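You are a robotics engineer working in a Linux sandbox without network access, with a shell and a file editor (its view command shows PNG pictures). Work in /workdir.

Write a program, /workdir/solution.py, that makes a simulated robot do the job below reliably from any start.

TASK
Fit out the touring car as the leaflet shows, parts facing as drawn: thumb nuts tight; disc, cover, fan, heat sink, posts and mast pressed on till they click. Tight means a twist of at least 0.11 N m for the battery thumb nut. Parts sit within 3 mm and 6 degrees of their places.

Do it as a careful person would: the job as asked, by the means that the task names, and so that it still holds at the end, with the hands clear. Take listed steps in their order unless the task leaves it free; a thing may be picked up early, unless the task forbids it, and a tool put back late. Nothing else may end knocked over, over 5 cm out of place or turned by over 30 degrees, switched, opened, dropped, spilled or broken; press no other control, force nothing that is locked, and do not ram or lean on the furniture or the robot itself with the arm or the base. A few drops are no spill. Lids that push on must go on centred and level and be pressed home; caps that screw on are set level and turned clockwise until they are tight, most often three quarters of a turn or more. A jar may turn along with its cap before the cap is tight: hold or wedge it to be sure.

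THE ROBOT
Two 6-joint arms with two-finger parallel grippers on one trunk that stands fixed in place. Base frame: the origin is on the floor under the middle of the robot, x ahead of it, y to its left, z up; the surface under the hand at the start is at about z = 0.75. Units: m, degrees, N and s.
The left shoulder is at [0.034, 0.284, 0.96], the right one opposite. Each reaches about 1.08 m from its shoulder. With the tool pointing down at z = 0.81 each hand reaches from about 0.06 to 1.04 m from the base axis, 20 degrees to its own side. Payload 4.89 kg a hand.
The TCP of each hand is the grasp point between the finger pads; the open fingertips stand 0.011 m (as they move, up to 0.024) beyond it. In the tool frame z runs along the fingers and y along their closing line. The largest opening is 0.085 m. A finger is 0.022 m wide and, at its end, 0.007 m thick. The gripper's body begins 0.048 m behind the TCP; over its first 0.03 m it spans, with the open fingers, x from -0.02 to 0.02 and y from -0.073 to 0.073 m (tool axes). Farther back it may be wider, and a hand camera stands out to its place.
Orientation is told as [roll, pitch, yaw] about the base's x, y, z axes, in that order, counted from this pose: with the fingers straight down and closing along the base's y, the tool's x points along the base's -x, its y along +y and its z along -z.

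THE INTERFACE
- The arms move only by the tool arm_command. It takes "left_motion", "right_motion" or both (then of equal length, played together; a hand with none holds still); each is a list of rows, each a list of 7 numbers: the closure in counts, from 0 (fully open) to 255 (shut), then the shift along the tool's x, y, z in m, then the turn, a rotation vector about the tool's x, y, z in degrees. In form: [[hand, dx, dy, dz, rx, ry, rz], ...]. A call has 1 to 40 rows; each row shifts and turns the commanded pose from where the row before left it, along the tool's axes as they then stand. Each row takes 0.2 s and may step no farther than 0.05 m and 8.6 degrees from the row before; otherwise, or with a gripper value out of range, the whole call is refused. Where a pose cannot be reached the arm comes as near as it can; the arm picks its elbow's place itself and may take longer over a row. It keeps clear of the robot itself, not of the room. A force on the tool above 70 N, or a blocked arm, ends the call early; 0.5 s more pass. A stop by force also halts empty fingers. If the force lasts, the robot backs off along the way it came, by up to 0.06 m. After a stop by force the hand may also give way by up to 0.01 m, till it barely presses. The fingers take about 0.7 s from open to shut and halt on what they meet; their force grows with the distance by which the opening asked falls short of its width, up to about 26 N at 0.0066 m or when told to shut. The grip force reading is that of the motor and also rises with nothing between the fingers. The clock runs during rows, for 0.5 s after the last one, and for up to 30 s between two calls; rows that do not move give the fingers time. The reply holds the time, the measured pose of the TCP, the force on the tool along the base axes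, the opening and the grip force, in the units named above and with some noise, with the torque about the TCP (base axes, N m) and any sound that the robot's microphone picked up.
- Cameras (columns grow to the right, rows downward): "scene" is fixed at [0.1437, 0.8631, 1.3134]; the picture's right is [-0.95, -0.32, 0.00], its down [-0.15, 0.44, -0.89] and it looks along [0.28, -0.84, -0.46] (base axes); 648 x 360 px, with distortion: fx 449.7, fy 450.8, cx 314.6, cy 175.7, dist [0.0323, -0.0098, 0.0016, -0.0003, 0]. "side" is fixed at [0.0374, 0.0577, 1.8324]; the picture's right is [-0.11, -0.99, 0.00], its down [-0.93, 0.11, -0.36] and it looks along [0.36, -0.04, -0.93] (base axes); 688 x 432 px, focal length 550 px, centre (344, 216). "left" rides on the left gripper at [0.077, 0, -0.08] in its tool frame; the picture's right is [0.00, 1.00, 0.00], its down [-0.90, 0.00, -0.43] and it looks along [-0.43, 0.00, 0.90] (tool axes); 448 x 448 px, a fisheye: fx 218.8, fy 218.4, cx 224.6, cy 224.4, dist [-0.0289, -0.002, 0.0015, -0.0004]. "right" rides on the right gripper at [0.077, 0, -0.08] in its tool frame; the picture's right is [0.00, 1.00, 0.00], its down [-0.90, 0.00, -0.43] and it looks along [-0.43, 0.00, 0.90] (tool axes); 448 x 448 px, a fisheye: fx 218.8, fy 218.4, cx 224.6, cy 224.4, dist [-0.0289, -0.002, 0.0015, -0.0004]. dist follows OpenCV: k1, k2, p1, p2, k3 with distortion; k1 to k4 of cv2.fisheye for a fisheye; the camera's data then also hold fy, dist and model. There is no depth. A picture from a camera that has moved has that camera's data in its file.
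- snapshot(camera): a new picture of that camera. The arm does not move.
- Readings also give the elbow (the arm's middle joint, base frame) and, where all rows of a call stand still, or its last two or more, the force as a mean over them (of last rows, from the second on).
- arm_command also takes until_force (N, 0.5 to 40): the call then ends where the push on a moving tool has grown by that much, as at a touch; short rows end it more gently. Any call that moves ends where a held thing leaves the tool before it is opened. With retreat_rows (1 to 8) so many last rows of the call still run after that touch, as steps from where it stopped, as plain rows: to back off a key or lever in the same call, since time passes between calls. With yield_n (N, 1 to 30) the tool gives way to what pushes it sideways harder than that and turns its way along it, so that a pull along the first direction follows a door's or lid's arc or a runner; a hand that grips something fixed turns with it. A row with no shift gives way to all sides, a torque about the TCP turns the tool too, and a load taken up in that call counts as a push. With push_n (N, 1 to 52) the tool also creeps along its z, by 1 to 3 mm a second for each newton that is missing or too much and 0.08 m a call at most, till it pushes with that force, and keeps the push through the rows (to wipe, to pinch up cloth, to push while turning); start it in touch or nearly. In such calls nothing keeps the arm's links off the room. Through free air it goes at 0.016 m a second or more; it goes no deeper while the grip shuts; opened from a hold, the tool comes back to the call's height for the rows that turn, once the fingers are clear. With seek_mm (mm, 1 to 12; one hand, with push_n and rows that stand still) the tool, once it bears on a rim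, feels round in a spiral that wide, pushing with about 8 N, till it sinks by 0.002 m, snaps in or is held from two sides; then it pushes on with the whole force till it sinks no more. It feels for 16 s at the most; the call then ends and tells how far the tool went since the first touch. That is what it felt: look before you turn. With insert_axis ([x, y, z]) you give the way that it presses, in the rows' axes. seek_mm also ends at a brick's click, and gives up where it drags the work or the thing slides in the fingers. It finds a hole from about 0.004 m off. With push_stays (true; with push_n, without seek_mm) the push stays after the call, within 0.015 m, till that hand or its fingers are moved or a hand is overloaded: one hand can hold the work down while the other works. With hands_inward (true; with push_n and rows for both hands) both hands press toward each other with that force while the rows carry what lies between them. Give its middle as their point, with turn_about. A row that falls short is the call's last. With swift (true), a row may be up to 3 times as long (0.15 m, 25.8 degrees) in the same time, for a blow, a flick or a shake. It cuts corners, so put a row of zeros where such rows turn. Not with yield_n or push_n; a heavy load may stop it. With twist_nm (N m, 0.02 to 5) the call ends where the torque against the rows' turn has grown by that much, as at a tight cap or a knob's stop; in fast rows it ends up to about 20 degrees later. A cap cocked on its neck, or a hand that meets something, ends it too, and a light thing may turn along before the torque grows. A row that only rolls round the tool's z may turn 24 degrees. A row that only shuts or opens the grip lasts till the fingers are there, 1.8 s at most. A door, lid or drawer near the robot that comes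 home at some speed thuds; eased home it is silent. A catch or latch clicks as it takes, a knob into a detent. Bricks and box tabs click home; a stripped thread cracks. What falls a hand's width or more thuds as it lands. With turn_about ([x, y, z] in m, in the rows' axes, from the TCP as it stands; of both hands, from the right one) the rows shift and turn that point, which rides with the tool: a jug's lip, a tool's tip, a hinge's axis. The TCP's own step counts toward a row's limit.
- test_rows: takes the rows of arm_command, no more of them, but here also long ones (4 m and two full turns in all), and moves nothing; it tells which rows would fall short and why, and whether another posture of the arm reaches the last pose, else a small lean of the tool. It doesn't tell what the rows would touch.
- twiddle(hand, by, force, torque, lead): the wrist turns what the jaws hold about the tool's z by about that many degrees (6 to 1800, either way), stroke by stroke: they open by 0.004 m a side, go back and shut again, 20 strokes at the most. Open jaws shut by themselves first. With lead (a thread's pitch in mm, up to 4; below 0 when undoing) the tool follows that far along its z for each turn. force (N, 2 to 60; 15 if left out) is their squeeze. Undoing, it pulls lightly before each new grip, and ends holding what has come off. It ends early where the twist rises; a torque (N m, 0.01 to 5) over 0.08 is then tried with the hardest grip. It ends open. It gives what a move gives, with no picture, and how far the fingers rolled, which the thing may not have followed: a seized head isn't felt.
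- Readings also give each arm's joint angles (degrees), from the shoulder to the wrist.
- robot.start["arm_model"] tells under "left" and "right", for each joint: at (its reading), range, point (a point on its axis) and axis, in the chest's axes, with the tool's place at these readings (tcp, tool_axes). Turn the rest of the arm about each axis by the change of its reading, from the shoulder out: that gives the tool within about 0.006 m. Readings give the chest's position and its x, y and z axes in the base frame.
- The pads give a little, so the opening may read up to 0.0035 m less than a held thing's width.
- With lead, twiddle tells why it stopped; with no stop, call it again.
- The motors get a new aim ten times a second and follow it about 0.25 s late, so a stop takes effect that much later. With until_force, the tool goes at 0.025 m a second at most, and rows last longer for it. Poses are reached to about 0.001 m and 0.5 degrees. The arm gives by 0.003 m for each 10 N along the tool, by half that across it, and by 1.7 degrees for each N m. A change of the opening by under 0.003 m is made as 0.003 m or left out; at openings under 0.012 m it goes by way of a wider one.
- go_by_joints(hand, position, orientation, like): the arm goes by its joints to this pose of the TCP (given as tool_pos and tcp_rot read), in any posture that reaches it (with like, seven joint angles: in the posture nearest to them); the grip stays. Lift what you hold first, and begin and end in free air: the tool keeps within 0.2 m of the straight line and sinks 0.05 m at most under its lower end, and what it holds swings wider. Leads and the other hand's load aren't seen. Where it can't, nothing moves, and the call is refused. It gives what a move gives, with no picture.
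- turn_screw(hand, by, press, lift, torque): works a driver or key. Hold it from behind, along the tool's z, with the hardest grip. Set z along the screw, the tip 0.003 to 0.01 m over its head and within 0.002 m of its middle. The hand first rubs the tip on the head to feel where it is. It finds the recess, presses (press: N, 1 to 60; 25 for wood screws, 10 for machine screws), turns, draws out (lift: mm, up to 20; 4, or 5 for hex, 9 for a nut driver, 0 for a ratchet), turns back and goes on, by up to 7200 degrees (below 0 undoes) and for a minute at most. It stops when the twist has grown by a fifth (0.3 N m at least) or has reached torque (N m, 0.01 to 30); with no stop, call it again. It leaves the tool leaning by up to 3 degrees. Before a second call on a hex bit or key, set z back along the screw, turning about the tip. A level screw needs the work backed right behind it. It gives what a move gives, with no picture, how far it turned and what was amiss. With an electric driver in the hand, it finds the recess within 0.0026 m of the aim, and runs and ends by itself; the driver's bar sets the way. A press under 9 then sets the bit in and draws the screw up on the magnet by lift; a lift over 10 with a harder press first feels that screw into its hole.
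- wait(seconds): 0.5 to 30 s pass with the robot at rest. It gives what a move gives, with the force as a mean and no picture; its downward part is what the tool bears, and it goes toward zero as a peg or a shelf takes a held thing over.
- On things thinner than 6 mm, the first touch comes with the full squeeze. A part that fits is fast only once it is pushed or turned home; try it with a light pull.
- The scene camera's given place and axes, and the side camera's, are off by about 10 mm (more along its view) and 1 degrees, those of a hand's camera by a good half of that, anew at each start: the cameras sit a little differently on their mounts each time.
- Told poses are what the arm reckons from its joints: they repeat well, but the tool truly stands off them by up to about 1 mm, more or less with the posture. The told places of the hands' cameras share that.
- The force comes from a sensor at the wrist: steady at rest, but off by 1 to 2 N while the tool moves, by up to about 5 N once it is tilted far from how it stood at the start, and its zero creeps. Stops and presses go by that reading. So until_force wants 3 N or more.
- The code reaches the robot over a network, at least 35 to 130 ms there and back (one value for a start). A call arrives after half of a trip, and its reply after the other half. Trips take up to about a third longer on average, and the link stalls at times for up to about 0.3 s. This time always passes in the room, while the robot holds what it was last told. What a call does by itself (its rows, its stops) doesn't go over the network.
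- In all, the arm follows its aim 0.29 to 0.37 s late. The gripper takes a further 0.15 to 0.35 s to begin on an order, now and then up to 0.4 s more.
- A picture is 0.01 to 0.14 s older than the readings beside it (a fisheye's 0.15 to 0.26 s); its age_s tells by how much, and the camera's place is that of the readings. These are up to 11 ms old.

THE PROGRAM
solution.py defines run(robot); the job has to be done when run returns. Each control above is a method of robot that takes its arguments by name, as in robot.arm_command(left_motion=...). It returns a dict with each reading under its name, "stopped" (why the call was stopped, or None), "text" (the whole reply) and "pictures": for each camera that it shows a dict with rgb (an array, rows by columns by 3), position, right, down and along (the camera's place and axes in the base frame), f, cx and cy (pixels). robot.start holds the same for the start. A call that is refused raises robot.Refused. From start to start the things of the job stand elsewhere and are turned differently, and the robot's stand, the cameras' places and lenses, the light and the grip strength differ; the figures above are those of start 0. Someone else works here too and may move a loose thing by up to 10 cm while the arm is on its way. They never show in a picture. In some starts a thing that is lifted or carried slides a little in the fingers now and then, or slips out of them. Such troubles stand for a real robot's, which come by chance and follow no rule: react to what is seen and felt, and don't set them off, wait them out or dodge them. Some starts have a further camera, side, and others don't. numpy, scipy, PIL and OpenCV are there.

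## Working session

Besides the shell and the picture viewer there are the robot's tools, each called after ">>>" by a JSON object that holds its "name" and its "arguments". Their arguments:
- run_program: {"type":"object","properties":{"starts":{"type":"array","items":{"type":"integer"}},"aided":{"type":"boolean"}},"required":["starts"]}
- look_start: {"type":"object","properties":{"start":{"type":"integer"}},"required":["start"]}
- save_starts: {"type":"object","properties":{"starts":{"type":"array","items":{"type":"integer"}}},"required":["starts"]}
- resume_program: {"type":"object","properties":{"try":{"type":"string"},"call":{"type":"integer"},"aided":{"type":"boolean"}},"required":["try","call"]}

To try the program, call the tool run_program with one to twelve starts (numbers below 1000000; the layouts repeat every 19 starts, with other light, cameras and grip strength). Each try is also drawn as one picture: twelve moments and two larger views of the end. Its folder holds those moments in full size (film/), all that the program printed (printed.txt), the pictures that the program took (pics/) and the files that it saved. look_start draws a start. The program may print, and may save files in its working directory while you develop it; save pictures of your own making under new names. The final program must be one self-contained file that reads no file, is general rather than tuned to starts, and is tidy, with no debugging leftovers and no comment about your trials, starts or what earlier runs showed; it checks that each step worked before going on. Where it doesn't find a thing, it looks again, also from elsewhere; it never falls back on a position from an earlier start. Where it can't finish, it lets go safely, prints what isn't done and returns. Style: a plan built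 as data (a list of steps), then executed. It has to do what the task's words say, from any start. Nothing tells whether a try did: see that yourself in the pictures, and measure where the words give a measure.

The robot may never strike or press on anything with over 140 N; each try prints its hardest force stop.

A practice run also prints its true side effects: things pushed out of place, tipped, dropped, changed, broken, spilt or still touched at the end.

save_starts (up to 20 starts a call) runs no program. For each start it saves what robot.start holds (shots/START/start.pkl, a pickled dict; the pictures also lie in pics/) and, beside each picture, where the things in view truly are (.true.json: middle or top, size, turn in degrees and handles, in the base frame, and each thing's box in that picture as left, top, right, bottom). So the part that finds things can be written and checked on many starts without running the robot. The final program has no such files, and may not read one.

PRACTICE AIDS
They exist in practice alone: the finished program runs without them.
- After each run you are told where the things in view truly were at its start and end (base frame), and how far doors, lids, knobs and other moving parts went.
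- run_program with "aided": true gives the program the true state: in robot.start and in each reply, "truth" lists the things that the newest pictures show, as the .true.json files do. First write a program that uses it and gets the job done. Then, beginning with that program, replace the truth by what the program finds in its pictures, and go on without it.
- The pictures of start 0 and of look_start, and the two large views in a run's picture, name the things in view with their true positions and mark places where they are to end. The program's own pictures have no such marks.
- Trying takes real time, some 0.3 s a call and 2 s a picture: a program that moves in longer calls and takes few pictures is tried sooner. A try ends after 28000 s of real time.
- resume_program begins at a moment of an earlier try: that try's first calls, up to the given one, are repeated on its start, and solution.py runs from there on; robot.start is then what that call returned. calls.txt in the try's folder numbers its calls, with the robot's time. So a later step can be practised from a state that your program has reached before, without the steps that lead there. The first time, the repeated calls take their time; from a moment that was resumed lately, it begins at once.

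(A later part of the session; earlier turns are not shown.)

```bash
cd /workdir && cat src/30_vision.py src/40_arm.py src/55_calibration.py
```

```text
# ---------------------------------------------------------------------------------------------
# Pictures and edge fitting
# ---------------------------------------------------------------------------------------------

CAMERA_MOUNT = pose_of([[0, -0.9026, -0.4305], [1, 0, 0], [0, -0.4305, 0.9026]], (76.9, 0, -78.8))
FIELD_OF_VIEW = 0.985


def hidden(eye, points, screens):
    """Which points lie behind one of the screens, given as solids with their poses."""
    rays, depths = unit(points - eye), length(points - eye)
    behind = np.zeros(len(points), bool)
    for solid, pose in screens:
        behind |= solid.cast(moved(inverse(pose), eye), rays @ pose[:3, :3])[0] < depths - 1
    return behind


class View:
    """A picture from a hand's fisheye camera, with the pose and opening of that hand."""

    def __init__(self, picture, arm):
        axes = np.stack([picture["right"], picture["down"], picture["along"]], 1)
        rotation = Rotation.from_matrix(axes @ CAMERA_MOUNT[:3, :3].T).as_matrix()
        self.arm, self.told = arm, pose_of(rotation, 1000 * arm.read("tool_pos"))
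        self.opening = round(arm.opening, 1)
        self.rgb = np.ascontiguousarray(picture["rgb"])
        self.focal = np.array([picture["f"], picture["fy"]])
        self.centre = np.array([picture["cx"], picture["cy"]])
        self.bend = np.asarray(picture["dist"], float)

    @property
    def tool(self):
        return self.arm.base @ self.told

    @property
    def camera(self):
        return self.tool @ self.arm.mount

    @property
    def hand(self):
        return hand_solid(self.opening), self.tool

    @property
    def eye(self):
        return self.camera[:3, 3]

    def stretch(self, angle):
        square, k = angle * angle, self.bend.tolist()
        return 1 + square * (k[0] + square * (k[1] + square * (k[2] + square * k[3])))

    def project(self, points):
        x, y, z = np.moveaxis(moved(inverse(self.camera).astype(np.result_type(points, np.float32)), points), -1, 0)
        radius = np.sqrt(x * x + y * y) + 1e-6
        angle = np.minimum(np.arctan2(radius, z), 1.5)
        scale, (fx, fy), (cx, cy) = angle * self.stretch(angle) / radius, self.focal.tolist(), self.centre.tolist()
        return np.stack([cx + fx * x * scale, cy + fy * y * scale], -1)

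    def rays(self, pixels):
        flat = (pixels - self.centre) / self.focal
        angle = radius = length(flat) + 1e-9
        for _ in range(4):
            angle = radius / self.stretch(angle)
        return np.c_[flat * (np.sin(angle) / radius)[:, None], np.cos(angle)] @ self.camera[:3, :3].T

    def slopes(self, points):
        """How far each point's pixel moves for a millimetre along x, y and z: (..., 3, 2)."""
        points = points[..., None, :]
        return (self.project(points + 0.1 * np.eye(3)) - self.project(points - 0.1 * np.eye(3))) / 0.2

    def covers(self, pixels, margin=0.0):
        return length((pixels - self.centre) / self.focal) < FIELD_OF_VIEW - margin

    def sample(self, pixels, image=None):
        flat = pixels.astype(np.float32).reshape(len(pixels), -1, 2)
        image = self.rgb.astype(np.float32) if image is None else image
        values = cv2.remap(image, flat, None, cv2.INTER_LINEAR, borderMode=cv2.BORDER_REPLICATE)
        return values.reshape(pixels.shape[:-1] + image.shape[2:])


class Contour:
    """The edges of a solid that a view should show, and the picture's contrast across them."""

    STEP = 0.5

    def __init__(self, view, solid, pose, screens=(), reach=5.0):
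        eye, rows = moved(inverse(pose), view.eye), solid.edges
        sight = unit(rows[:, :3] - eye)
        first, second = (sight * rows[:, 6:9]).sum(1) < 0, (sight * rows[:, 9:]).sum(1) < 0
        sharp = (rows[:, 6:9] * rows[:, 9:]).sum(1) < 0.8
        drawn = (first != second) | (sharp & first)
        drawn &= view.covers(view.project(moved(pose, rows[:, :3])), 0.03)
        rows, sight = rows[drawn], sight[drawn]

        depth = length(rows[:, :3] - eye)
        across = np.cross(sight, rows[:, 3:6])
        probes = [solid.cast(eye, unit(sight + sign * 0.002 * unit(across))) for sign in (1, -1)]
        (left, left_prism, left_normal), (right, right_prism, right_normal) = probes
        paints = [np.where(np.isfinite(left), solid.paints[left_prism], ""),
                  np.where(np.isfinite(right), solid.paints[right_prism], "")]
        plain = paints[0] == paints[1]
        flush = plain & ((left_normal * right_normal).sum(1) > 0.8)
        keep = (np.abs(np.minimum(left, right) - depth) < 1 + 0.012 * depth) & ~flush
        keep &= length(across) > 0.3
        keep[keep] = ~hidden(view.eye, moved(pose, rows[keep, :3]), screens)

        self.view, self.local, self.plain = view, rows[keep, :3], plain[keep]
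        self.paints = paints[0][keep], paints[1][keep]
        self.points = moved(pose, self.local)
        self.pixels, slopes = view.project(self.points), view.slopes(self.points)
        along = np.einsum("nk,nkj->nj", rows[keep, 3:6] @ pose[:3, :3].T, slopes)
        self.share = np.minimum(length(along) * solid.step / 3, 1) * np.where(self.plain, 0.4, 1)
        self.along = unit(along)
        self.normal = self.along[:, ::-1] * (1, -1)
        self.pull = np.einsum("nkj,nj->nk", slopes, self.normal)
        self.find_steps(reach)

    def find_steps(self, reach):
        """Look along each edge's normal for steps in colour: their offsets and strengths."""
        offsets = np.arange(-reach - 2 * self.STEP, reach + 2.1 * self.STEP, self.STEP)
        if not len(self.pixels):
            self.offsets = self.strengths = np.zeros((0, len(offsets) - 4))
            return
        lines = self.pixels[:, None] + offsets[:, None] * self.normal[:, None]
        colours = self.view.sample(lines[:, None] + np.array([-1.2, 0, 1.2])[:, None, None]
                                   * self.along[:, None, None]).mean(1)
        contrast = length(colours[:, 2:] - colours[:, :-2])
        before, peak, after = contrast[:, :-2], contrast[:, 1:-1], contrast[:, 2:]
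        bend = np.minimum(before + after - 2 * peak, -1e-6)
        self.offsets = offsets[2:-2] + self.STEP * np.clip((before - after) / (2 * bend), -0.5, 0.5)
        relative = peak / (6 + 0.06 * colours[:, 2:-2].mean(2))
        self.strengths = np.where((peak >= before) & (peak > after), relative ** 2 / (1 + relative ** 2), 0)
        self.strengths *= np.sqrt(peak / (peak.max(1, keepdims=True) + 1e-6))

    def match(self, travel, spread_px):
        """The offset of the likeliest step from each edge once that has travelled, and its weight."""
        misses = self.offsets - travel[:, None]
        weights = self.strengths * np.exp(-0.5 * np.square(misses / spread_px))
        rows, best = np.arange(len(misses)), weights.argmax(1)
        return misses[rows, best], weights[rows, best] * self.share

    def support(self):
        """How much of the contour lies on steps in the picture, and how much there is of it."""
        return self.match(np.zeros(len(self.pixels)), 0.8)[1].sum(), self.share.sum()


def solve_steps(contours, jacobians, stiffness, pull, spreads):
    """The change of some unknowns that lays contours on the steps, against a linear prior."""
    change = np.zeros(len(stiffness))
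    for spread_px in spreads:
        matrix, vector = stiffness.copy(), pull - stiffness @ change
        for contour, jacobian in zip(contours, jacobians):
            misses, weights = contour.match(jacobian @ change, spread_px)
            weighted = jacobian.T * weights / (0.4 + 0.3 * spread_px) ** 2
            matrix += weighted @ jacobian
            vector += weighted @ misses
        change = change + np.linalg.solve(matrix + 1e-3 * np.eye(len(change)), vector)
    return change, matrix


def twist_jacobian(contour, frame):
    """Pixels across each edge for a shift (mm) along and a turn (degrees) about a frame's axes."""
    pull, arms = contour.pull @ frame[:3, :3], moved(inverse(frame), contour.points)
    return np.c_[pull, np.radians(np.cross(arms, pull))]


def twisted(pose, twist):
    return pose @ shift(*twist[:3]) @ turn(twist[3:])


def twist_between(a, b):
    relative = inverse(a) @ b
    return np.r_[relative[:3, 3], rotation_vector(relative)]


def refine(solid, pose, views, screens, spreads=(3.0, 1.5, 0.8), doubt=(10,) * 3 + (30,) * 3, axes=None):
    """Fit a pose to the edges in the views; doubt bounds its change along the axes of a frame."""
    axes = placed(pose if axes is None else axes, pose[:3, 3])
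    stiffness, frame, held = np.diag(1 / np.square(doubt)), axes, inverse(axes) @ pose
    for spread_px in spreads:
        contours = [Contour(view, solid, frame @ held, screens(view), 2 * spread_px + 1) for view in views]
        change, _ = solve_steps(contours, [twist_jacobian(c, frame) for c in contours], stiffness,
                                stiffness @ twist_between(frame, axes), spread_px * np.array([1, 0.8, 0.7, 0.7]))
        frame = twisted(frame, change)
    return frame @ held


# ---------------------------------------------------------------------------------------------
# The arms
# ---------------------------------------------------------------------------------------------

HAND_DOWN = turn(Y, 180)
TRUNK = Solid([box("dark", (-200, 150), 1100, (0, 960))])
ROW_SHIFT, ROW_TURN, ROW_COUNT = 45.0, 8.2, 40


class Trouble(Exception):
    """Something did not go as planned."""


def signed_angle(a, b, axis):
    return np.degrees(np.arctan2(np.cross(a, b) @ axis, a @ b - (a @ axis) * (b @ axis)))


def wrapped(angle, middle=0.0):
    return (angle - middle + 180) % 360 - 180 + middle


class Linkage:
    """The six joints of an arm in the base frame, kept in the posture that they start in."""

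    def __init__(self, model, chest):
        self.used = used = [i for i, (low, high) in enumerate(model["range"]) if high > low]
        self.angles, self.ranges = np.array(model["at"])[used], np.array(model["range"])[used]
        self.axes = unit(np.array(model["axis"])[used] @ chest[:3, :3].T)
        self.points = moved(chest, 1000 * np.array(model["point"])[used])
        self.tool = chest @ pose_of(np.transpose(model["tool_axes"]), 1000 * np.array(model["tcp"]))
        self.wrist = self.points[4] + self.axes[4] * ((self.points[5] - self.points[4]) @ self.axes[4])

    def joint(self, index, change):
        return shift(*self.points[index]) @ turn(self.axes[index], change) @ shift(*-self.points[index])

    def solve(self, tool, slack):
        """The joint angles for a tool pose and the places of elbow and wrist, or None."""
        axes, points, motion = self.axes, self.points, tool @ inverse(self.tool)
        up, across, wrist = axes[0], axes[1], moved(motion, self.wrist)
        reach = (wrist - points[0]) * (1, 1, 0)
        aside = (self.wrist - points[0]) @ across / length(reach)
        if abs(aside) > 0.8:
            return None
        ahead = np.cross(across, Z)
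        first = signed_angle(ahead, reach, up) - up[2] * np.degrees(np.arcsin(aside))
        swung = inverse(self.joint(0, first)) @ motion
        last_axis = swung[:3, :3] @ axes[5]
        fifth_axis = unit(np.cross(across, last_axis)) * np.sign(np.cross(across, axes[5]) @ axes[4])
        pitch = signed_angle(axes[4], fifth_axis, across)
        fourth_point = moved(swung, self.wrist) + turn(across, pitch)[:3, :3] @ (points[3] - self.wrist)
        upper, lower, span = (v - (v @ across) * across for v in
                              (points[2] - points[1], points[3] - points[2], fourth_point - points[1]))
        cosine = (span @ span - upper @ upper - lower @ lower) / (2 * length(upper) * length(lower))
        if abs(cosine) > 0.99 - slack / 500:
            return None
        third = np.degrees(np.arccos(cosine)) - signed_angle(upper, lower, across)
        second = signed_angle(upper + turn(across, third)[:3, :3] @ lower, span, across)
        levelled = inverse(turn(across, pitch)) @ swung
        fifth = signed_angle(axes[5], levelled[:3, :3] @ axes[5], axes[4])
        sixth = signed_angle(axes[4], (inverse(turn(axes[4], fifth)) @ levelled)[:3, :3] @ axes[4], axes[5])
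        changes = np.array([first, second, third, second + third - pitch, fifth, sixth])
        angles = wrapped(self.angles + changes, self.ranges.mean(1))
        if (angles < self.ranges[:, 0] + slack).any() or (angles > self.ranges[:, 1] - slack).any():
            return None
        elbow = moved(self.joint(1, second), points[2])
        return angles, np.vstack([moved(self.joint(0, first), np.array([elbow, fourth_point])), wrist])


class Arm:
    """One arm with its hand and camera. Its poses are in the bench's frame, as it sees that."""

    def __init__(self, robot, side):
        self.robot, self.side, self.reading = robot, side, robot.start
        chest = pose_of(np.transpose(robot.start["chest axes"]), 1000 * np.array(robot.start["chest position"]))
        self.linkage = Linkage(robot.start["arm_model"][side], chest)
        self.base, self.mount, self.palette = SAME, CAMERA_MOUNT, None
        self.counts, self.snaps = counts_for(self.opening), 0

    def read(self, name):
        return np.array(self.reading[f"{self.side}_{name}"], float)

    @property
    def tool(self):
        rotation = Rotation.from_euler("xyz", self.read("tcp_rot"), degrees=True).as_matrix()
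        return self.base @ pose_of(rotation, 1000 * self.read("tool_pos")) @ HAND_DOWN

    @property
    def opening(self):
        return 1000 * float(self.read("width"))

    def posture(self, tool, slack=6):
        """The joint angles for a tool pose and the places of elbow and wrist, or None."""
        solution = self.linkage.solve(inverse(self.base) @ tool, slack)
        return solution and (solution[0], moved(self.base, solution[1]))

    @property
    def angles(self):
        return self.read("joint angles")[self.linkage.used]

    def rows(self, way, stride=ROW_SHIFT):
        rows, here = [], self.tool
        for there in way:
            twist = twist_between(here, there)
            count = int(np.ceil(max(length(twist[:3]) / stride, length(twist[3:]) / ROW_TURN, 1e-9)))
            for done in np.arange(count) / count:
                step = twist[:3] @ turn(twist[3:], done)[:3, :3] / count / 1000
                rows.append([self.counts, *step.tolist(), *(twist[3:] / count).tolist()])
            here = there
        return rows

    def still(self, count):
        return [[self.counts] + [0.0] * 6] * count

    def call(self, control, **arguments):
        """Use one of the robot's controls, and tell why it was stopped, if it was."""
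        try:
            self.reading = control(**arguments)
        except self.robot.Refused as refusal:
            raise Trouble(f"the robot refused: {refusal}") from refusal
        heard = str(self.reading.get("heard"))
        self.snaps += ("snap" in heard) - ("pop" in heard)
        DEBUG(self, arguments)
        return self.reading["stopped"]

    def send(self, rows, **options):
        for start in range(0, len(rows), ROW_COUNT):
            motion = {f"{self.side}_motion": rows[start:start + ROW_COUNT]}
            if self.call(self.robot.arm_command, **motion, **options):
                break
        return self.reading["stopped"]

    def can_follow(self, way):
        """Whether the robot finds all of a way within this arm's reach."""
        poses = [self.tool] + way[::-int(np.ceil(len(way) / ROW_COUNT))][::-1]
        rows = [[self.counts, *(twist[:3] / 1000).tolist(), *twist[3:].tolist()]
                for twist in map(twist_between, poses, poses[1:])]
        try:
            return "fall short" not in self.robot.test_rows(**{f"{self.side}_motion": rows})["text"]
        except self.robot.Refused:
            return True

    def follow(self, way, stride=ROW_SHIFT):
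        """Go through free air along the poses of a way."""
        stopped = self.send(self.rows(way, stride) + self.still(1))
        if stopped or length((self.tool - way[-1])[:3, 3]) > 6:
            raise Trouble(f"the {self.side} arm did not arrive: {stopped or 'it fell short'}")

    def feel(self, *way, force=4, stride=4):
        """Go along a way, but stop at a touch; tell how far its end is then."""
        self.send(self.rows(way, stride) + self.still(1), until_force=force)
        return length((self.tool - way[-1])[:3, 3])

    def push(self, force, **options):
        """Press straight down, and then take the spring out of the arm."""
        if not self.send(self.still(6), push_n=force, insert_axis=(-self.tool[2, :3]).tolist(), **options):
            give = 0.165 * (1 + self.tool[2, 2] ** 2) * self.read("contact_force")[2]
            if give > 0.7:
                self.feel(raised(self.tool, give), force=1, stride=2)

    def set_opening(self, opening):
        self.counts = counts_for(opening)
        self.send(self.still(3))

    def twiddle(self, degrees, torque, lead):
        """Screw on what is between the fingers, and tell why that ended early, if it did."""
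        stopped = self.call(self.robot.twiddle, hand=self.side, by=degrees, torque=torque, lead=lead)
        self.counts = counts_for(self.opening)
        return stopped

    def picture(self):
        return View(self.robot.snapshot(camera=self.side)["pictures"][self.side], self)


# ---------------------------------------------------------------------------------------------
# Finding the bench, and how each camera sits on its hand
# ---------------------------------------------------------------------------------------------

BOARD_HEIGHT = 766.0


def rough_bench(views, step=6.0):
    """The bench's pose in the base frame: where a blue board on a wooden table fits the views best."""
    grid = plan_grid(np.arange(-500, 1700, step), np.arange(-1100, 1100, step), BOARD_HEIGHT)
    blueness = np.zeros(grid.shape[:2], np.float32)
    for view in views:
        pixels = view.project(grid)
        colours = view.sample(pixels)
        brightness = colours.mean(-1)
        tint = (colours[..., 2] - colours[..., 0]) / (3 * brightness + 60)
        seen = view.covers(pixels, 0.02) & (brightness > 0.5 * np.percentile(view.rgb, 75))
        blueness += seen * np.clip((tint + 0.05) / 0.08, -1, 1)
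    reach, fits = np.arange(-600, 600, step), []
    for heading in np.arange(0, 360, 1.5):
        local = moved(turn(Z, -heading), plan_grid(reach, reach, 0))
        wood = within(local, ((-520, 420), (-230, TABLE[1][1]))) & ~within(local, MAT)
        board = within(local, BOARD) & ~within(local, ((-160, 200), (-110, 95)))
        pattern = (1.0 * board - (wood & ~within(local, BOARD))).astype(np.float32)
        _, score, _, (j, i) = cv2.minMaxLoc(cv2.matchTemplate(blueness, pattern, cv2.TM_CCORR))
        fits.append((score, heading, i, j))
    _, heading, i, j = max(fits)
    return placed(turn(Z, heading), grid[i, j] + (600, 600, 0))


def calibrate(arm, views, solids, spreads):
    """Fit an arm's view of the bench and its camera's mount; tell what share of the edges agree."""
    stiffness = np.diag(1 / np.square([5, 5, 10, 0.8, 0.8, 0.8, 40, 40, 3, 0.02, 0.02, 5]))
    for spread_px in spreads:
        contours, jacobians, reach = [], [], 2 * spread_px + 1
        for view, solid in product(views, solids):
            contour = Contour(view, solid, SAME, [view.hand, (WHEELS, SAME)], reach)
            contours.append(contour)
            jacobians.append(np.c_[-twist_jacobian(contour, view.camera), twist_jacobian(contour, SAME)])
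        for view in views[:6] if spread_px < 2 else []:
            contour = Contour(view, finger_pads(view.opening), view.tool, (), reach)
            contours.append(contour)
            jacobians.append(np.pad(-twist_jacobian(contour, view.camera), ((0, 0), (0, 6))))
        bench = inverse(arm.base)
        level = placed(turn(Z, signed_angle(X, bench[:3, 0], Z)), (*bench[:2, 3], BOARD_HEIGHT))
        pull = stiffness @ np.r_[twist_between(arm.mount, CAMERA_MOUNT), twist_between(bench, level)]
        change, _ = solve_steps(contours, jacobians, stiffness, pull, spread_px * np.array([1, 0.8, 0.7, 0.7]))
        arm.mount, arm.base = twisted(arm.mount, change[:6]), inverse(twisted(bench, change[6:]))
    found, total = np.sum([contour.support() for contour in contours], 0)
    return found / total


def find_leaflet(views):
    """The pose of the leaflet on its stand behind the board: a white sheet on a darker table."""
    def border(inset):
        corners = np.array([(-211, 200), (-211, 0), (211, 0), (211, 200)]) + inset * np.array(
            [(1, 0), (1, 1), (-1, 1), (-1, 0)])
        flat = np.vstack([np.linspace(a, b, 14) for a, b in zip(corners, corners[1:])])
        return moved(LEAFLET.prisms[0].frame, np.c_[flat, 0 * flat[:, 0]])

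    headings = np.array([turn(Z, heading) for heading in range(-36, 37, 3)])
    places = plan_grid(range(-240, 240, 12), range(-330, -110, 10), TABLE_TOP + 3).reshape(-1, 3)
    scores = np.zeros((len(headings), len(places)))
    for view in views:
        paleness = view.rgb.min(2).astype(np.float32)
        paleness = cv2.blur(np.minimum(paleness / np.percentile(paleness, 95), 1), (5, 5))
        for heading, row in zip(headings, scores):
            inner, outer = (view.project(places[:, None] + moved(heading, border(inset))) for inset in (12, -12))
            row += ((view.sample(inner, paleness) - view.sample(outer, paleness)) * view.covers(outer, 0.03)).sum(1)
    best_heading, best_place = np.unravel_index(scores.argmax(), scores.shape)
    return refine(LEAFLET, placed(headings[best_heading], places[best_place]), views,
                  lambda view: [view.hand, (CAR, SAME)], (5, 3, 1.5), (20, 20, 0.3, 0.1, 0.1, 5))
```

```bash
cd /workdir && cat src/50_planning.py src/60_cell.py
```

```text
# ---------------------------------------------------------------------------------------------
# Keeping clear: the scene as points, routes and viewpoints
# ---------------------------------------------------------------------------------------------

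CLOUD_LEVELS = (0, 48, 1.5), (48, 115, 4.0), (115, 330, 10.0)
DETOURS = sorted(product(range(0, 280, 20), (0, 70, 150)), key=sum)
ARM_RADIUS = 68.0


@dataclass(eq=False)
class Part:
    """One part and where it was last seen, with the places and the grips that have come to nothing."""
    kind: Kind
    pose: np.ndarray = None
    fitted: bool = False
    mirages: list = field(default_factory=list)
    bad_grips: list = field(default_factory=list)

    @property
    def place(self):
        return self.pose[:3, 3]


@dataclass
class Scene:
    parts: list
    leaflet: np.ndarray = None

    def things(self, without=None):
        """Everything that stands on the bench, as solids with their poses."""
        fixed = [(CAR, SAME), (FIXTURES, SAME), (BIN, SAME), (LEAFLET, self.leaflet)]
        loose = [(part.kind.solid, part.pose) for part in self.parts if part is not without]
        return [(solid, pose) for solid, pose in fixed + loose if pose is not None]

    def cloud(self, centre, without=None, levels=CLOUD_LEVELS):
        """Points on the bench and its things, the sparser the farther they are from a centre."""
        (x0, x1), (y0, y1) = BOARD
        points = [moved(pose, solid.cloud) for solid, pose in self.things(without)]
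        points += [np.linspace((*a, 0), (*b, 0), 600) for a, b in
                   (((x0, y0), (x1, y0)), ((x0, y1), (x1, y1)), ((x0, y0), (x0, y1)), ((x1, y0), (x1, y1)))]
        points, chosen = np.vstack(points), []
        for near, far, step in levels:
            steps = np.arange(-far, far, step)
            floor = centre + np.stack(np.meshgrid(steps, steps, [0]), -1).reshape(-1, 3)
            floor[:, 2] = ground(floor)
            ring = np.vstack([points, floor])
            distance = length(ring - centre)
            ring = ring[(distance >= near) & (distance < far)]
            chosen.append(ring[np.unique(np.floor(ring / step) @ (1, 2e3, 4e6), return_index=True)[1]])
        return np.vstack(chosen).astype(np.float32)

    def tops(self, without=None):
        """A floor that has the broad tops of the things as well, for points that are not far below them."""
        heights = np.full((700, 500), TABLE_TOP, np.float32)

        def cells(points):
            return tuple(np.int32(points[..., i] / 2 + size / 2).clip(0, size - 1)
                         for i, size in enumerate(heights.shape))

        for solid, pose in self.things(without):
            if solid not in (BIN, LEAFLET):
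                points = moved(pose, solid.cloud)
                np.maximum.at(heights, cells(points), points[:, 2])
        heights = cv2.erode(cv2.dilate(heights, np.ones((2, 2))), np.ones((4, 4)))

        def floor(points):
            top = heights[cells(points)]
            return np.maximum(np.where(points[..., 2] > top - 15, top, TABLE_TOP), ground(points))

        return floor


def headroom(tool, cloud, blocks, margin):
    """How far the hand can advance from a pose before it comes within a margin of a cloud."""
    x, y, z = moved(inverse(tool).astype(np.float32), cloud).T
    y, least = np.abs(y), np.inf
    near = (np.abs(x) < 115) & (y < 90)
    x, y, z = x[near], y[near], z[near]
    for x0, x1, y0, y1, front, extra in blocks.tolist():
        room = margin + extra
        inside = (x > x0 - room) & (x < x1 + room) & (y > y0 - room) & (y < y1 + room)
        least = min(least, z[inside].min(initial=np.inf) - front - min(margin, 1 + margin ** 2 / 12) - extra)
    return least


def gap(solid, pose, cloud):
    """How far a solid stays from a cloud, up to 10 mm; below zero if it reaches into it."""
    near = cloud[length(cloud - pose[:3, 3]) < solid.radius + 10]
    return solid.clearance(moved(inverse(pose), near)).min(initial=10)


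def lean_of(tool):
    """The tilt that takes a hand from pointing straight down to this pose, as a rotation vector."""
    axis = np.cross(-Z, tool[:3, 2])
    return unit(axis) * np.degrees(np.arctan2(length(axis), -tool[2, 2]))


def spin_of(tool):
    return signed_angle(-X, (turn(lean_of(tool), -1) @ tool)[:3, 0], Z)


def hand_pose(place, spin, lean=(0, 0, 0)):
    return placed(turn(lean) @ turn(Z, spin) @ HAND_DOWN, place)


def raised(pose, height):
    return shift(z=height) @ pose


def sweep(start, end, spin):
    """Poses from one to another, close together, the hand spinning by so many degrees."""
    leans, first = np.array([lean_of(start), lean_of(end)]), spin_of(start)
    count = max(length(end[:3, 3] - start[:3, 3]) / 22, np.hypot(spin, length(leans[1] - leans[0])) / 8, 1)
    return [hand_pose(start[:3, 3] + share * (end - start)[:3, 3], first + share * spin,
                      leans[0] + share * (leans[1] - leans[0]))
            for share in np.linspace(0, 1, int(np.ceil(count)) + 1)[1:]]


class Planner:
    """Finds poses and ways for one arm that keep it off the scene, the wall and the other arm."""

    def __init__(self, scene, arm, other):
        self.scene, self.arm, self.other, self.barred = scene, arm, other, []

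    def joints(self, tool, beside=None):
        """The joint angles for a pose in which the arm's links are free, or None."""
        posture = self.arm.posture(tool)
        if posture is None:
            return None
        angles, (elbow, forearm, wrist) = posture
        links = np.vstack([np.linspace(elbow, forearm, 5), (forearm + wrist) / 2, wrist])
        gaps = [links[:, 0] - WALL_X, links[:, 2] - 40, BIN.clearance(links),
                TRUNK.clearance(moved(inverse(self.arm.base), links))]
        if self.scene.leaflet is not None:
            gaps.append(LEAFLET.clearance(moved(inverse(self.scene.leaflet), links)))
        if beside is not None:
            gaps.append(length(np.vstack([links, tool[:3, 3]])[:, None] - beside) - ARM_RADIUS)
        return angles if min(map(np.min, gaps)) > ARM_RADIUS else None

    def other_links(self):
        tool = self.other.tool
        elbow, forearm, wrist = self.other.posture(tool, slack=-4)[1]
        return np.vstack([np.linspace(elbow, forearm, 5), np.linspace(wrist, tool[:3, 3], 4),
                          (tool @ self.other.mount)[:3, 3]])

    def route(self, goal, opening=None, load=None, before=()):
        """The lowest free way to a pose, after another way. A load is a part with the hand's pose in its frame."""
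        start, opening = before[-1] if before else self.arm.tool, self.arm.opening if opening is None else opening
        blocks = hand_blocks(opening, opening)
        middle = (start[:3, 3] + goal[:3, 3]) / 2
        reach = length(goal[:3, 3] - middle) + 330
        cloud = self.scene.cloud(middle, load and load[0], [(0, reach, 7.0)])
        beside, first, last = self.other_links(), self.joints(start) if before else self.arm.angles, self.joints(goal)
        if first is None or last is None:
            raise Trouble("the pose is out of reach")
        expected = (last - first) @ (self.arm.linkage.axes[:, 2] * (1, 0, 0, 0, 0, 1))
        spin = wrapped(spin_of(goal) - spin_of(start), expected)

        def is_clear(pose, margin):
            return (self.joints(pose, beside) is not None and headroom(pose, cloud, blocks, margin) >= 0
                    and (not load or gap(load[0].kind.solid, pose @ inverse(load[1]), cloud) >= margin))

        def free(way, margin):
            aways = [min(length(pose[:3, 3] - end[:3, 3]) for end in (start, goal)) for pose in way]
            return all(away <= 3 or is_clear(pose, min(margin, away / 3)) for pose, away in zip(way, aways))

        def ways():
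            direct = sweep(start, goal, spin)
            if free(direct, 10):
                yield direct
            for margin, (rise, inward) in product((10, 1), DETOURS):
                height = min(start[2, 3], goal[2, 3]) + rise
                up, over = (shift(0, inward * (end[1, 3] < 60), max(height - end[2, 3], 0)) @ end
                            for end in (start, goal))
                legs = sweep(start, up, 0), sweep(up, over, spin), sweep(over, goal, 0)
                if free(legs[2], margin) and free(legs[0], margin) and free(legs[1], 10):
                    yield sum(legs if margin > 1 else [leg + leg[-1:] * 2 for leg in legs], [])

        for way in islice(ways(), 0, 16, 3):
            if self.arm.can_follow([*before, *way]):
                return way
        raise Trouble("there is no free way")

    def approach(self, goal, opening, standoff):
        """A free way to a pose from which the hand can advance straight to a goal."""
        for more in (0, 30, 70, 120):
            with suppress(Trouble):
                way = self.route(goal @ shift(z=-standoff - more), opening)
                if self.arm.can_follow(way + [goal]):
                    return way
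        raise Trouble("there is no free way")

    def way_out(self, part, tool, opening):
        """Two poses to lift a gripped part by: straight up, unless something stands over it."""
        cloud, blocks = self.scene.cloud(part.place, part), hand_blocks(opening, opening)

        def rub(offset, margin=0):
            return max(0, margin - gap(part.kind.solid, shift(*offset) @ part.pose, cloud),
                       min(-headroom(shift(*offset) @ tool, cloud, blocks, 0.3), 5))

        most = rub(0 * Z) + 0.8
        slopes = [unit(spin[:3, 0] + rise * Z) for rise, spin in product((1.5, 0.5, 0.08), ANY_WAY[::2])]
        ends = [20 * Z, -30 * tool[:3, 2]] + [reach * slope for reach in (20, 45) for slope in slopes]
        for margin, end in product((3, 0), ends):
            if (all(rub(offset) < most for offset in np.linspace(end / 8, end, 8))
                    and all(rub(end + rise * Z, margin) < most for rise in range(6, 70, 6))):
                break
        else:
            end = ends[0]
        rise = next((rise for rise in range(25, 70, 10) if rub(end + rise * Z, 8) == 0), 70)
        return shift(*end) @ tool, shift(*end + rise * Z) @ tool

    def effort(self, tool, angles):
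        """What it takes to get to a pose with these joint angles, in about seconds."""
        return np.abs(angles - self.arm.angles).max() / 40 + length(tool[:3, 3] - self.arm.tool[:3, 3]) / 400

    def viewpoints(self, target, size, nearest, slants, part):
        """Hand poses that show a place of some size, or a part there, from no nearer than a distance."""
        cloud = self.scene.cloud(target, levels=[(0, 130, 5.0), (130, 430, 10.0)])
        screens = self.scene.things(part)
        blocks, beside = hand_blocks(WIDE_OPEN, WIDE_OPEN), self.other_links()
        sight, found = turn(Y, -18)[:3, 2], []
        spots = target + size * np.array([0 * X, X / 2, -X / 2, Y / 2, -Y / 2])
        for spin, slant in product(range(0, 360, 30), slants):
            facing = turn(Z, spin) @ HAND_DOWN @ turn(Y, 18 - slant)
            for distance in nearest + np.array([0, 18, 40, 70, 110]):
                tool = placed(facing, target - facing[:3, :3] @ (distance * sight + CAMERA_MOUNT[:3, 3]))
                angles = self.joints(tool, beside) if headroom(tool, cloud, blocks, 9) > 3 else None
                if angles is not None:
                    eye = (tool @ CAMERA_MOUNT)[:3, 3]
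                    found.append(Viewpoint(tool, angles, eye, 1 - hidden(eye, spots, screens).mean()))
                    break
        return found


@dataclass(eq=False)
class Viewpoint:
    tool: np.ndarray
    angles: np.ndarray
    eye: np.ndarray
    in_sight: float


# ---------------------------------------------------------------------------------------------
# The work cell: getting about and looking
# ---------------------------------------------------------------------------------------------

PARKS = {"left": hand_pose((380, 500, 1150), 0), "right": hand_pose((330, -350, 1170), 0)}
SURVEY_COLUMNS = {"left": (0, 140, 270, 380), "right": (-140, -280, -420)}
SURVEY_ROWS = (200, 40, -150)
SEEN = 0.34


class Cell:
    """Both arms and what they know of the bench. One arm works while the other is parked."""

    def __init__(self, robot, scene):
        self.robot, self.scene = robot, scene
        self.arms = [Arm(robot, side) for side in ("left", "right")]
        self.planners = {arm: Planner(scene, arm, other) for arm, other in (self.arms, self.arms[::-1])}
        self.parked, self.sighted = set(), list(self.arms)

    @property
    def snaps(self):
        return sum(arm.snaps for arm in self.arms)

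    def park(self, arm):
        if arm not in self.parked:
            arm.follow(self.planners[arm].route(arm.base @ PARKS[arm.side]))
            self.parked.add(arm)

    def call_up(self, arm):
        """Give an arm the bench to itself."""
        self.park(self.planners[arm].other)
        self.parked.discard(arm)
        return self.planners[arm]

    def nearest_arm(self, place):
        return self.sighted[-1 if place[0] < -100 else 0]

    def set_opening(self, arm, opening):
        """Open or shut the empty hand, higher up if there is no room for that where it is."""
        if abs(arm.opening - opening) > 1:
            tool, blocks = arm.tool, hand_blocks(*sorted((max(arm.opening, 0), opening)))
            cloud = self.scene.cloud(tool[:3, 3])
            rise = next((rise for rise in range(0, 120, 15) if headroom(raised(tool, rise), cloud, blocks, 4) > 0), 0)
            if rise:
                arm.follow([raised(tool, rise)], 15)
            arm.set_opening(opening)

    def look(self, arm, target, size, nearest, count, slants, part=None):
        """Pictures of a place from directions that differ, are open and are easy to get to."""
        planner, views = self.call_up(arm), []
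        self.set_opening(arm, WIDE_OPEN)
        choices = planner.viewpoints(np.asarray(target, float), size, nearest, slants, part)

        def merit(choice):
            sight = unit(choice.eye - target)
            apart = min([length(sight - unit(view.eye - target)) for view in views], default=0)
            return (4 * choice.in_sight + 3 * min(apart, 0.9) - length(choice.eye - target) / 60
                    - 0.25 * planner.effort(choice.tool, choice.angles))

        while choices and len(views) < count:
            choice = max(choices, key=merit)
            choices.remove(choice)
            try:
                way = planner.route(choice.tool)
            except Trouble:
                continue
            arm.follow(way)
            views.append(arm.picture())
        return views

    def overlook(self, arm, offset=0):
        """Pictures of an arm's share of the table."""
        columns = SURVEY_COLUMNS[arm.side]
        if len(self.sighted) == 1:
            columns = sorted(sum(SURVEY_COLUMNS.values(), ()))
        return [view for index, x in enumerate(columns) for y in SURVEY_ROWS[::(-1) ** index]
                for view in self.look(arm, (x + offset, y - offset / 2, 0), 30, 215, 1, (18,))]

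    def get_bearings(self):
        """Find the bench and the leaflet, calibrate the cameras and look for all the parts."""
        first = [View(self.robot.start["pictures"][arm.side], arm) for arm in self.arms]
        glares = [(view.rgb.min(2) > 250).mean() for view in first]
        first = [view for view, glare in zip(first, glares) if glare < 0.15 or glare == min(glares)]
        self.sighted, base = [view.arm for view in first], inverse(rough_bench(first))
        for arm in self.arms:
            arm.base = base
        self.scene.leaflet, survey = find_leaflet(first), []
        for arm in self.sighted:
            views = self.look(arm, (0, 20, 42), 60, 200, 6, (8, 30))
            calibrate(arm, views, [BOARD_TOP], (9, 6, 3))
            calibrate(arm, views, [BOARD_TOP, BAY_TOPS], (1.5, 1.0))
            self.scene.leaflet = find_leaflet(first + views)
            views += self.overlook(arm)
            agreement = calibrate(arm, views, [BOARD_TOP, BAY_TOPS], (1.0, 0.8))
            note(f"{arm.side} agreement {agreement:.2f} glare {glares}")
            if agreement > 0.45:
                arm.palette = Palette(views, self.scene.things())
                survey += views
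        self.sighted = [arm for arm in self.sighted if arm.palette]
        if not self.sighted:
            raise Trouble("the cameras do not show the car")
        find_parts(self.scene, survey)

    def close_up(self, arm, part):
        """A finder with pictures of the place where a part is thought to be."""
        radius, things = part.kind.solid.radius, self.scene.things(part)
        views = self.look(arm, part.place, radius, 95 + 0.6 * radius, 3, (15, 45), part)
        KEEP("close", part, views)
        if len(views) < 2:
            raise Trouble(f"the {arm.side} camera cannot get a view of it")
        floor = ground if part.place[2] < DECK_TOP else self.scene.tops(part)
        return Finder(part.kind, [Evidence(view, things) for view in views], things, floor)

    def inspect(self, arm, part, trusted):
        """Measure a part's pose from close by, and tell whether it is there. A trusted pose is favoured."""
        finder = self.close_up(arm, part)
        fit = finder.locate(part.pose)
        if trusted:
            near = finder.polish(part.pose, (1.2, 0.8, 0.8), doubt=(1, 1, 1, 2, 2, 2))
            note(f"  near {near.support:.2f} {near.score:.0f} free {fit.support:.2f} {fit.score:.0f}")
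            if near.support > SEEN and (near.score > fit.score - 30 or overlaps(part.kind, fit.pose, finder.things)):
                fit = near
        note(f"  seen {fit.support:.2f} odds {fit.odds / (fit.pixels + 1):.1f} {show_pose(fit.pose)}")
        if fit.support < SEEN:
            return False
        part.pose = squared(part.kind, fit.pose)
        if part.kind.lettering:
            part.pose = lettered(part.kind, part.pose, [witness.view for witness in finder.evidence])
        return True

    def search(self, part):
        """Look for a part round the place where it was, keeping clear of that, and then all over the table."""
        last, tops = part.pose, self.scene.tops(part)

        def sweeps():
            if last is not None:
                arm, middle = self.nearest_arm(last[:3, 3]), last[:3, 3] * (1, 1, 0)
                yield [view for side in (X + Y, Y - X, -X - Y, X - Y)
                       for view in self.look(arm, middle + 45 * side, 30, 200, 1, (18,))], SEARCH_ROUNDS[:4]
            offset = RANDOM.uniform(-50, 50)
            yield [view for arm in self.sighted for view in self.overlook(arm, offset)], SEARCH_ROUNDS

        for views, rounds in sweeps():
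            KEEP("search", part, views)
            part.pose = None
            for floor in (tops, ground):
                find_parts(self.scene, views, floor, rounds)
                if part.pose is not None:
                    return
            part.pose = last
        part.mirages.clear()
        raise Trouble("it is nowhere to be seen")
```

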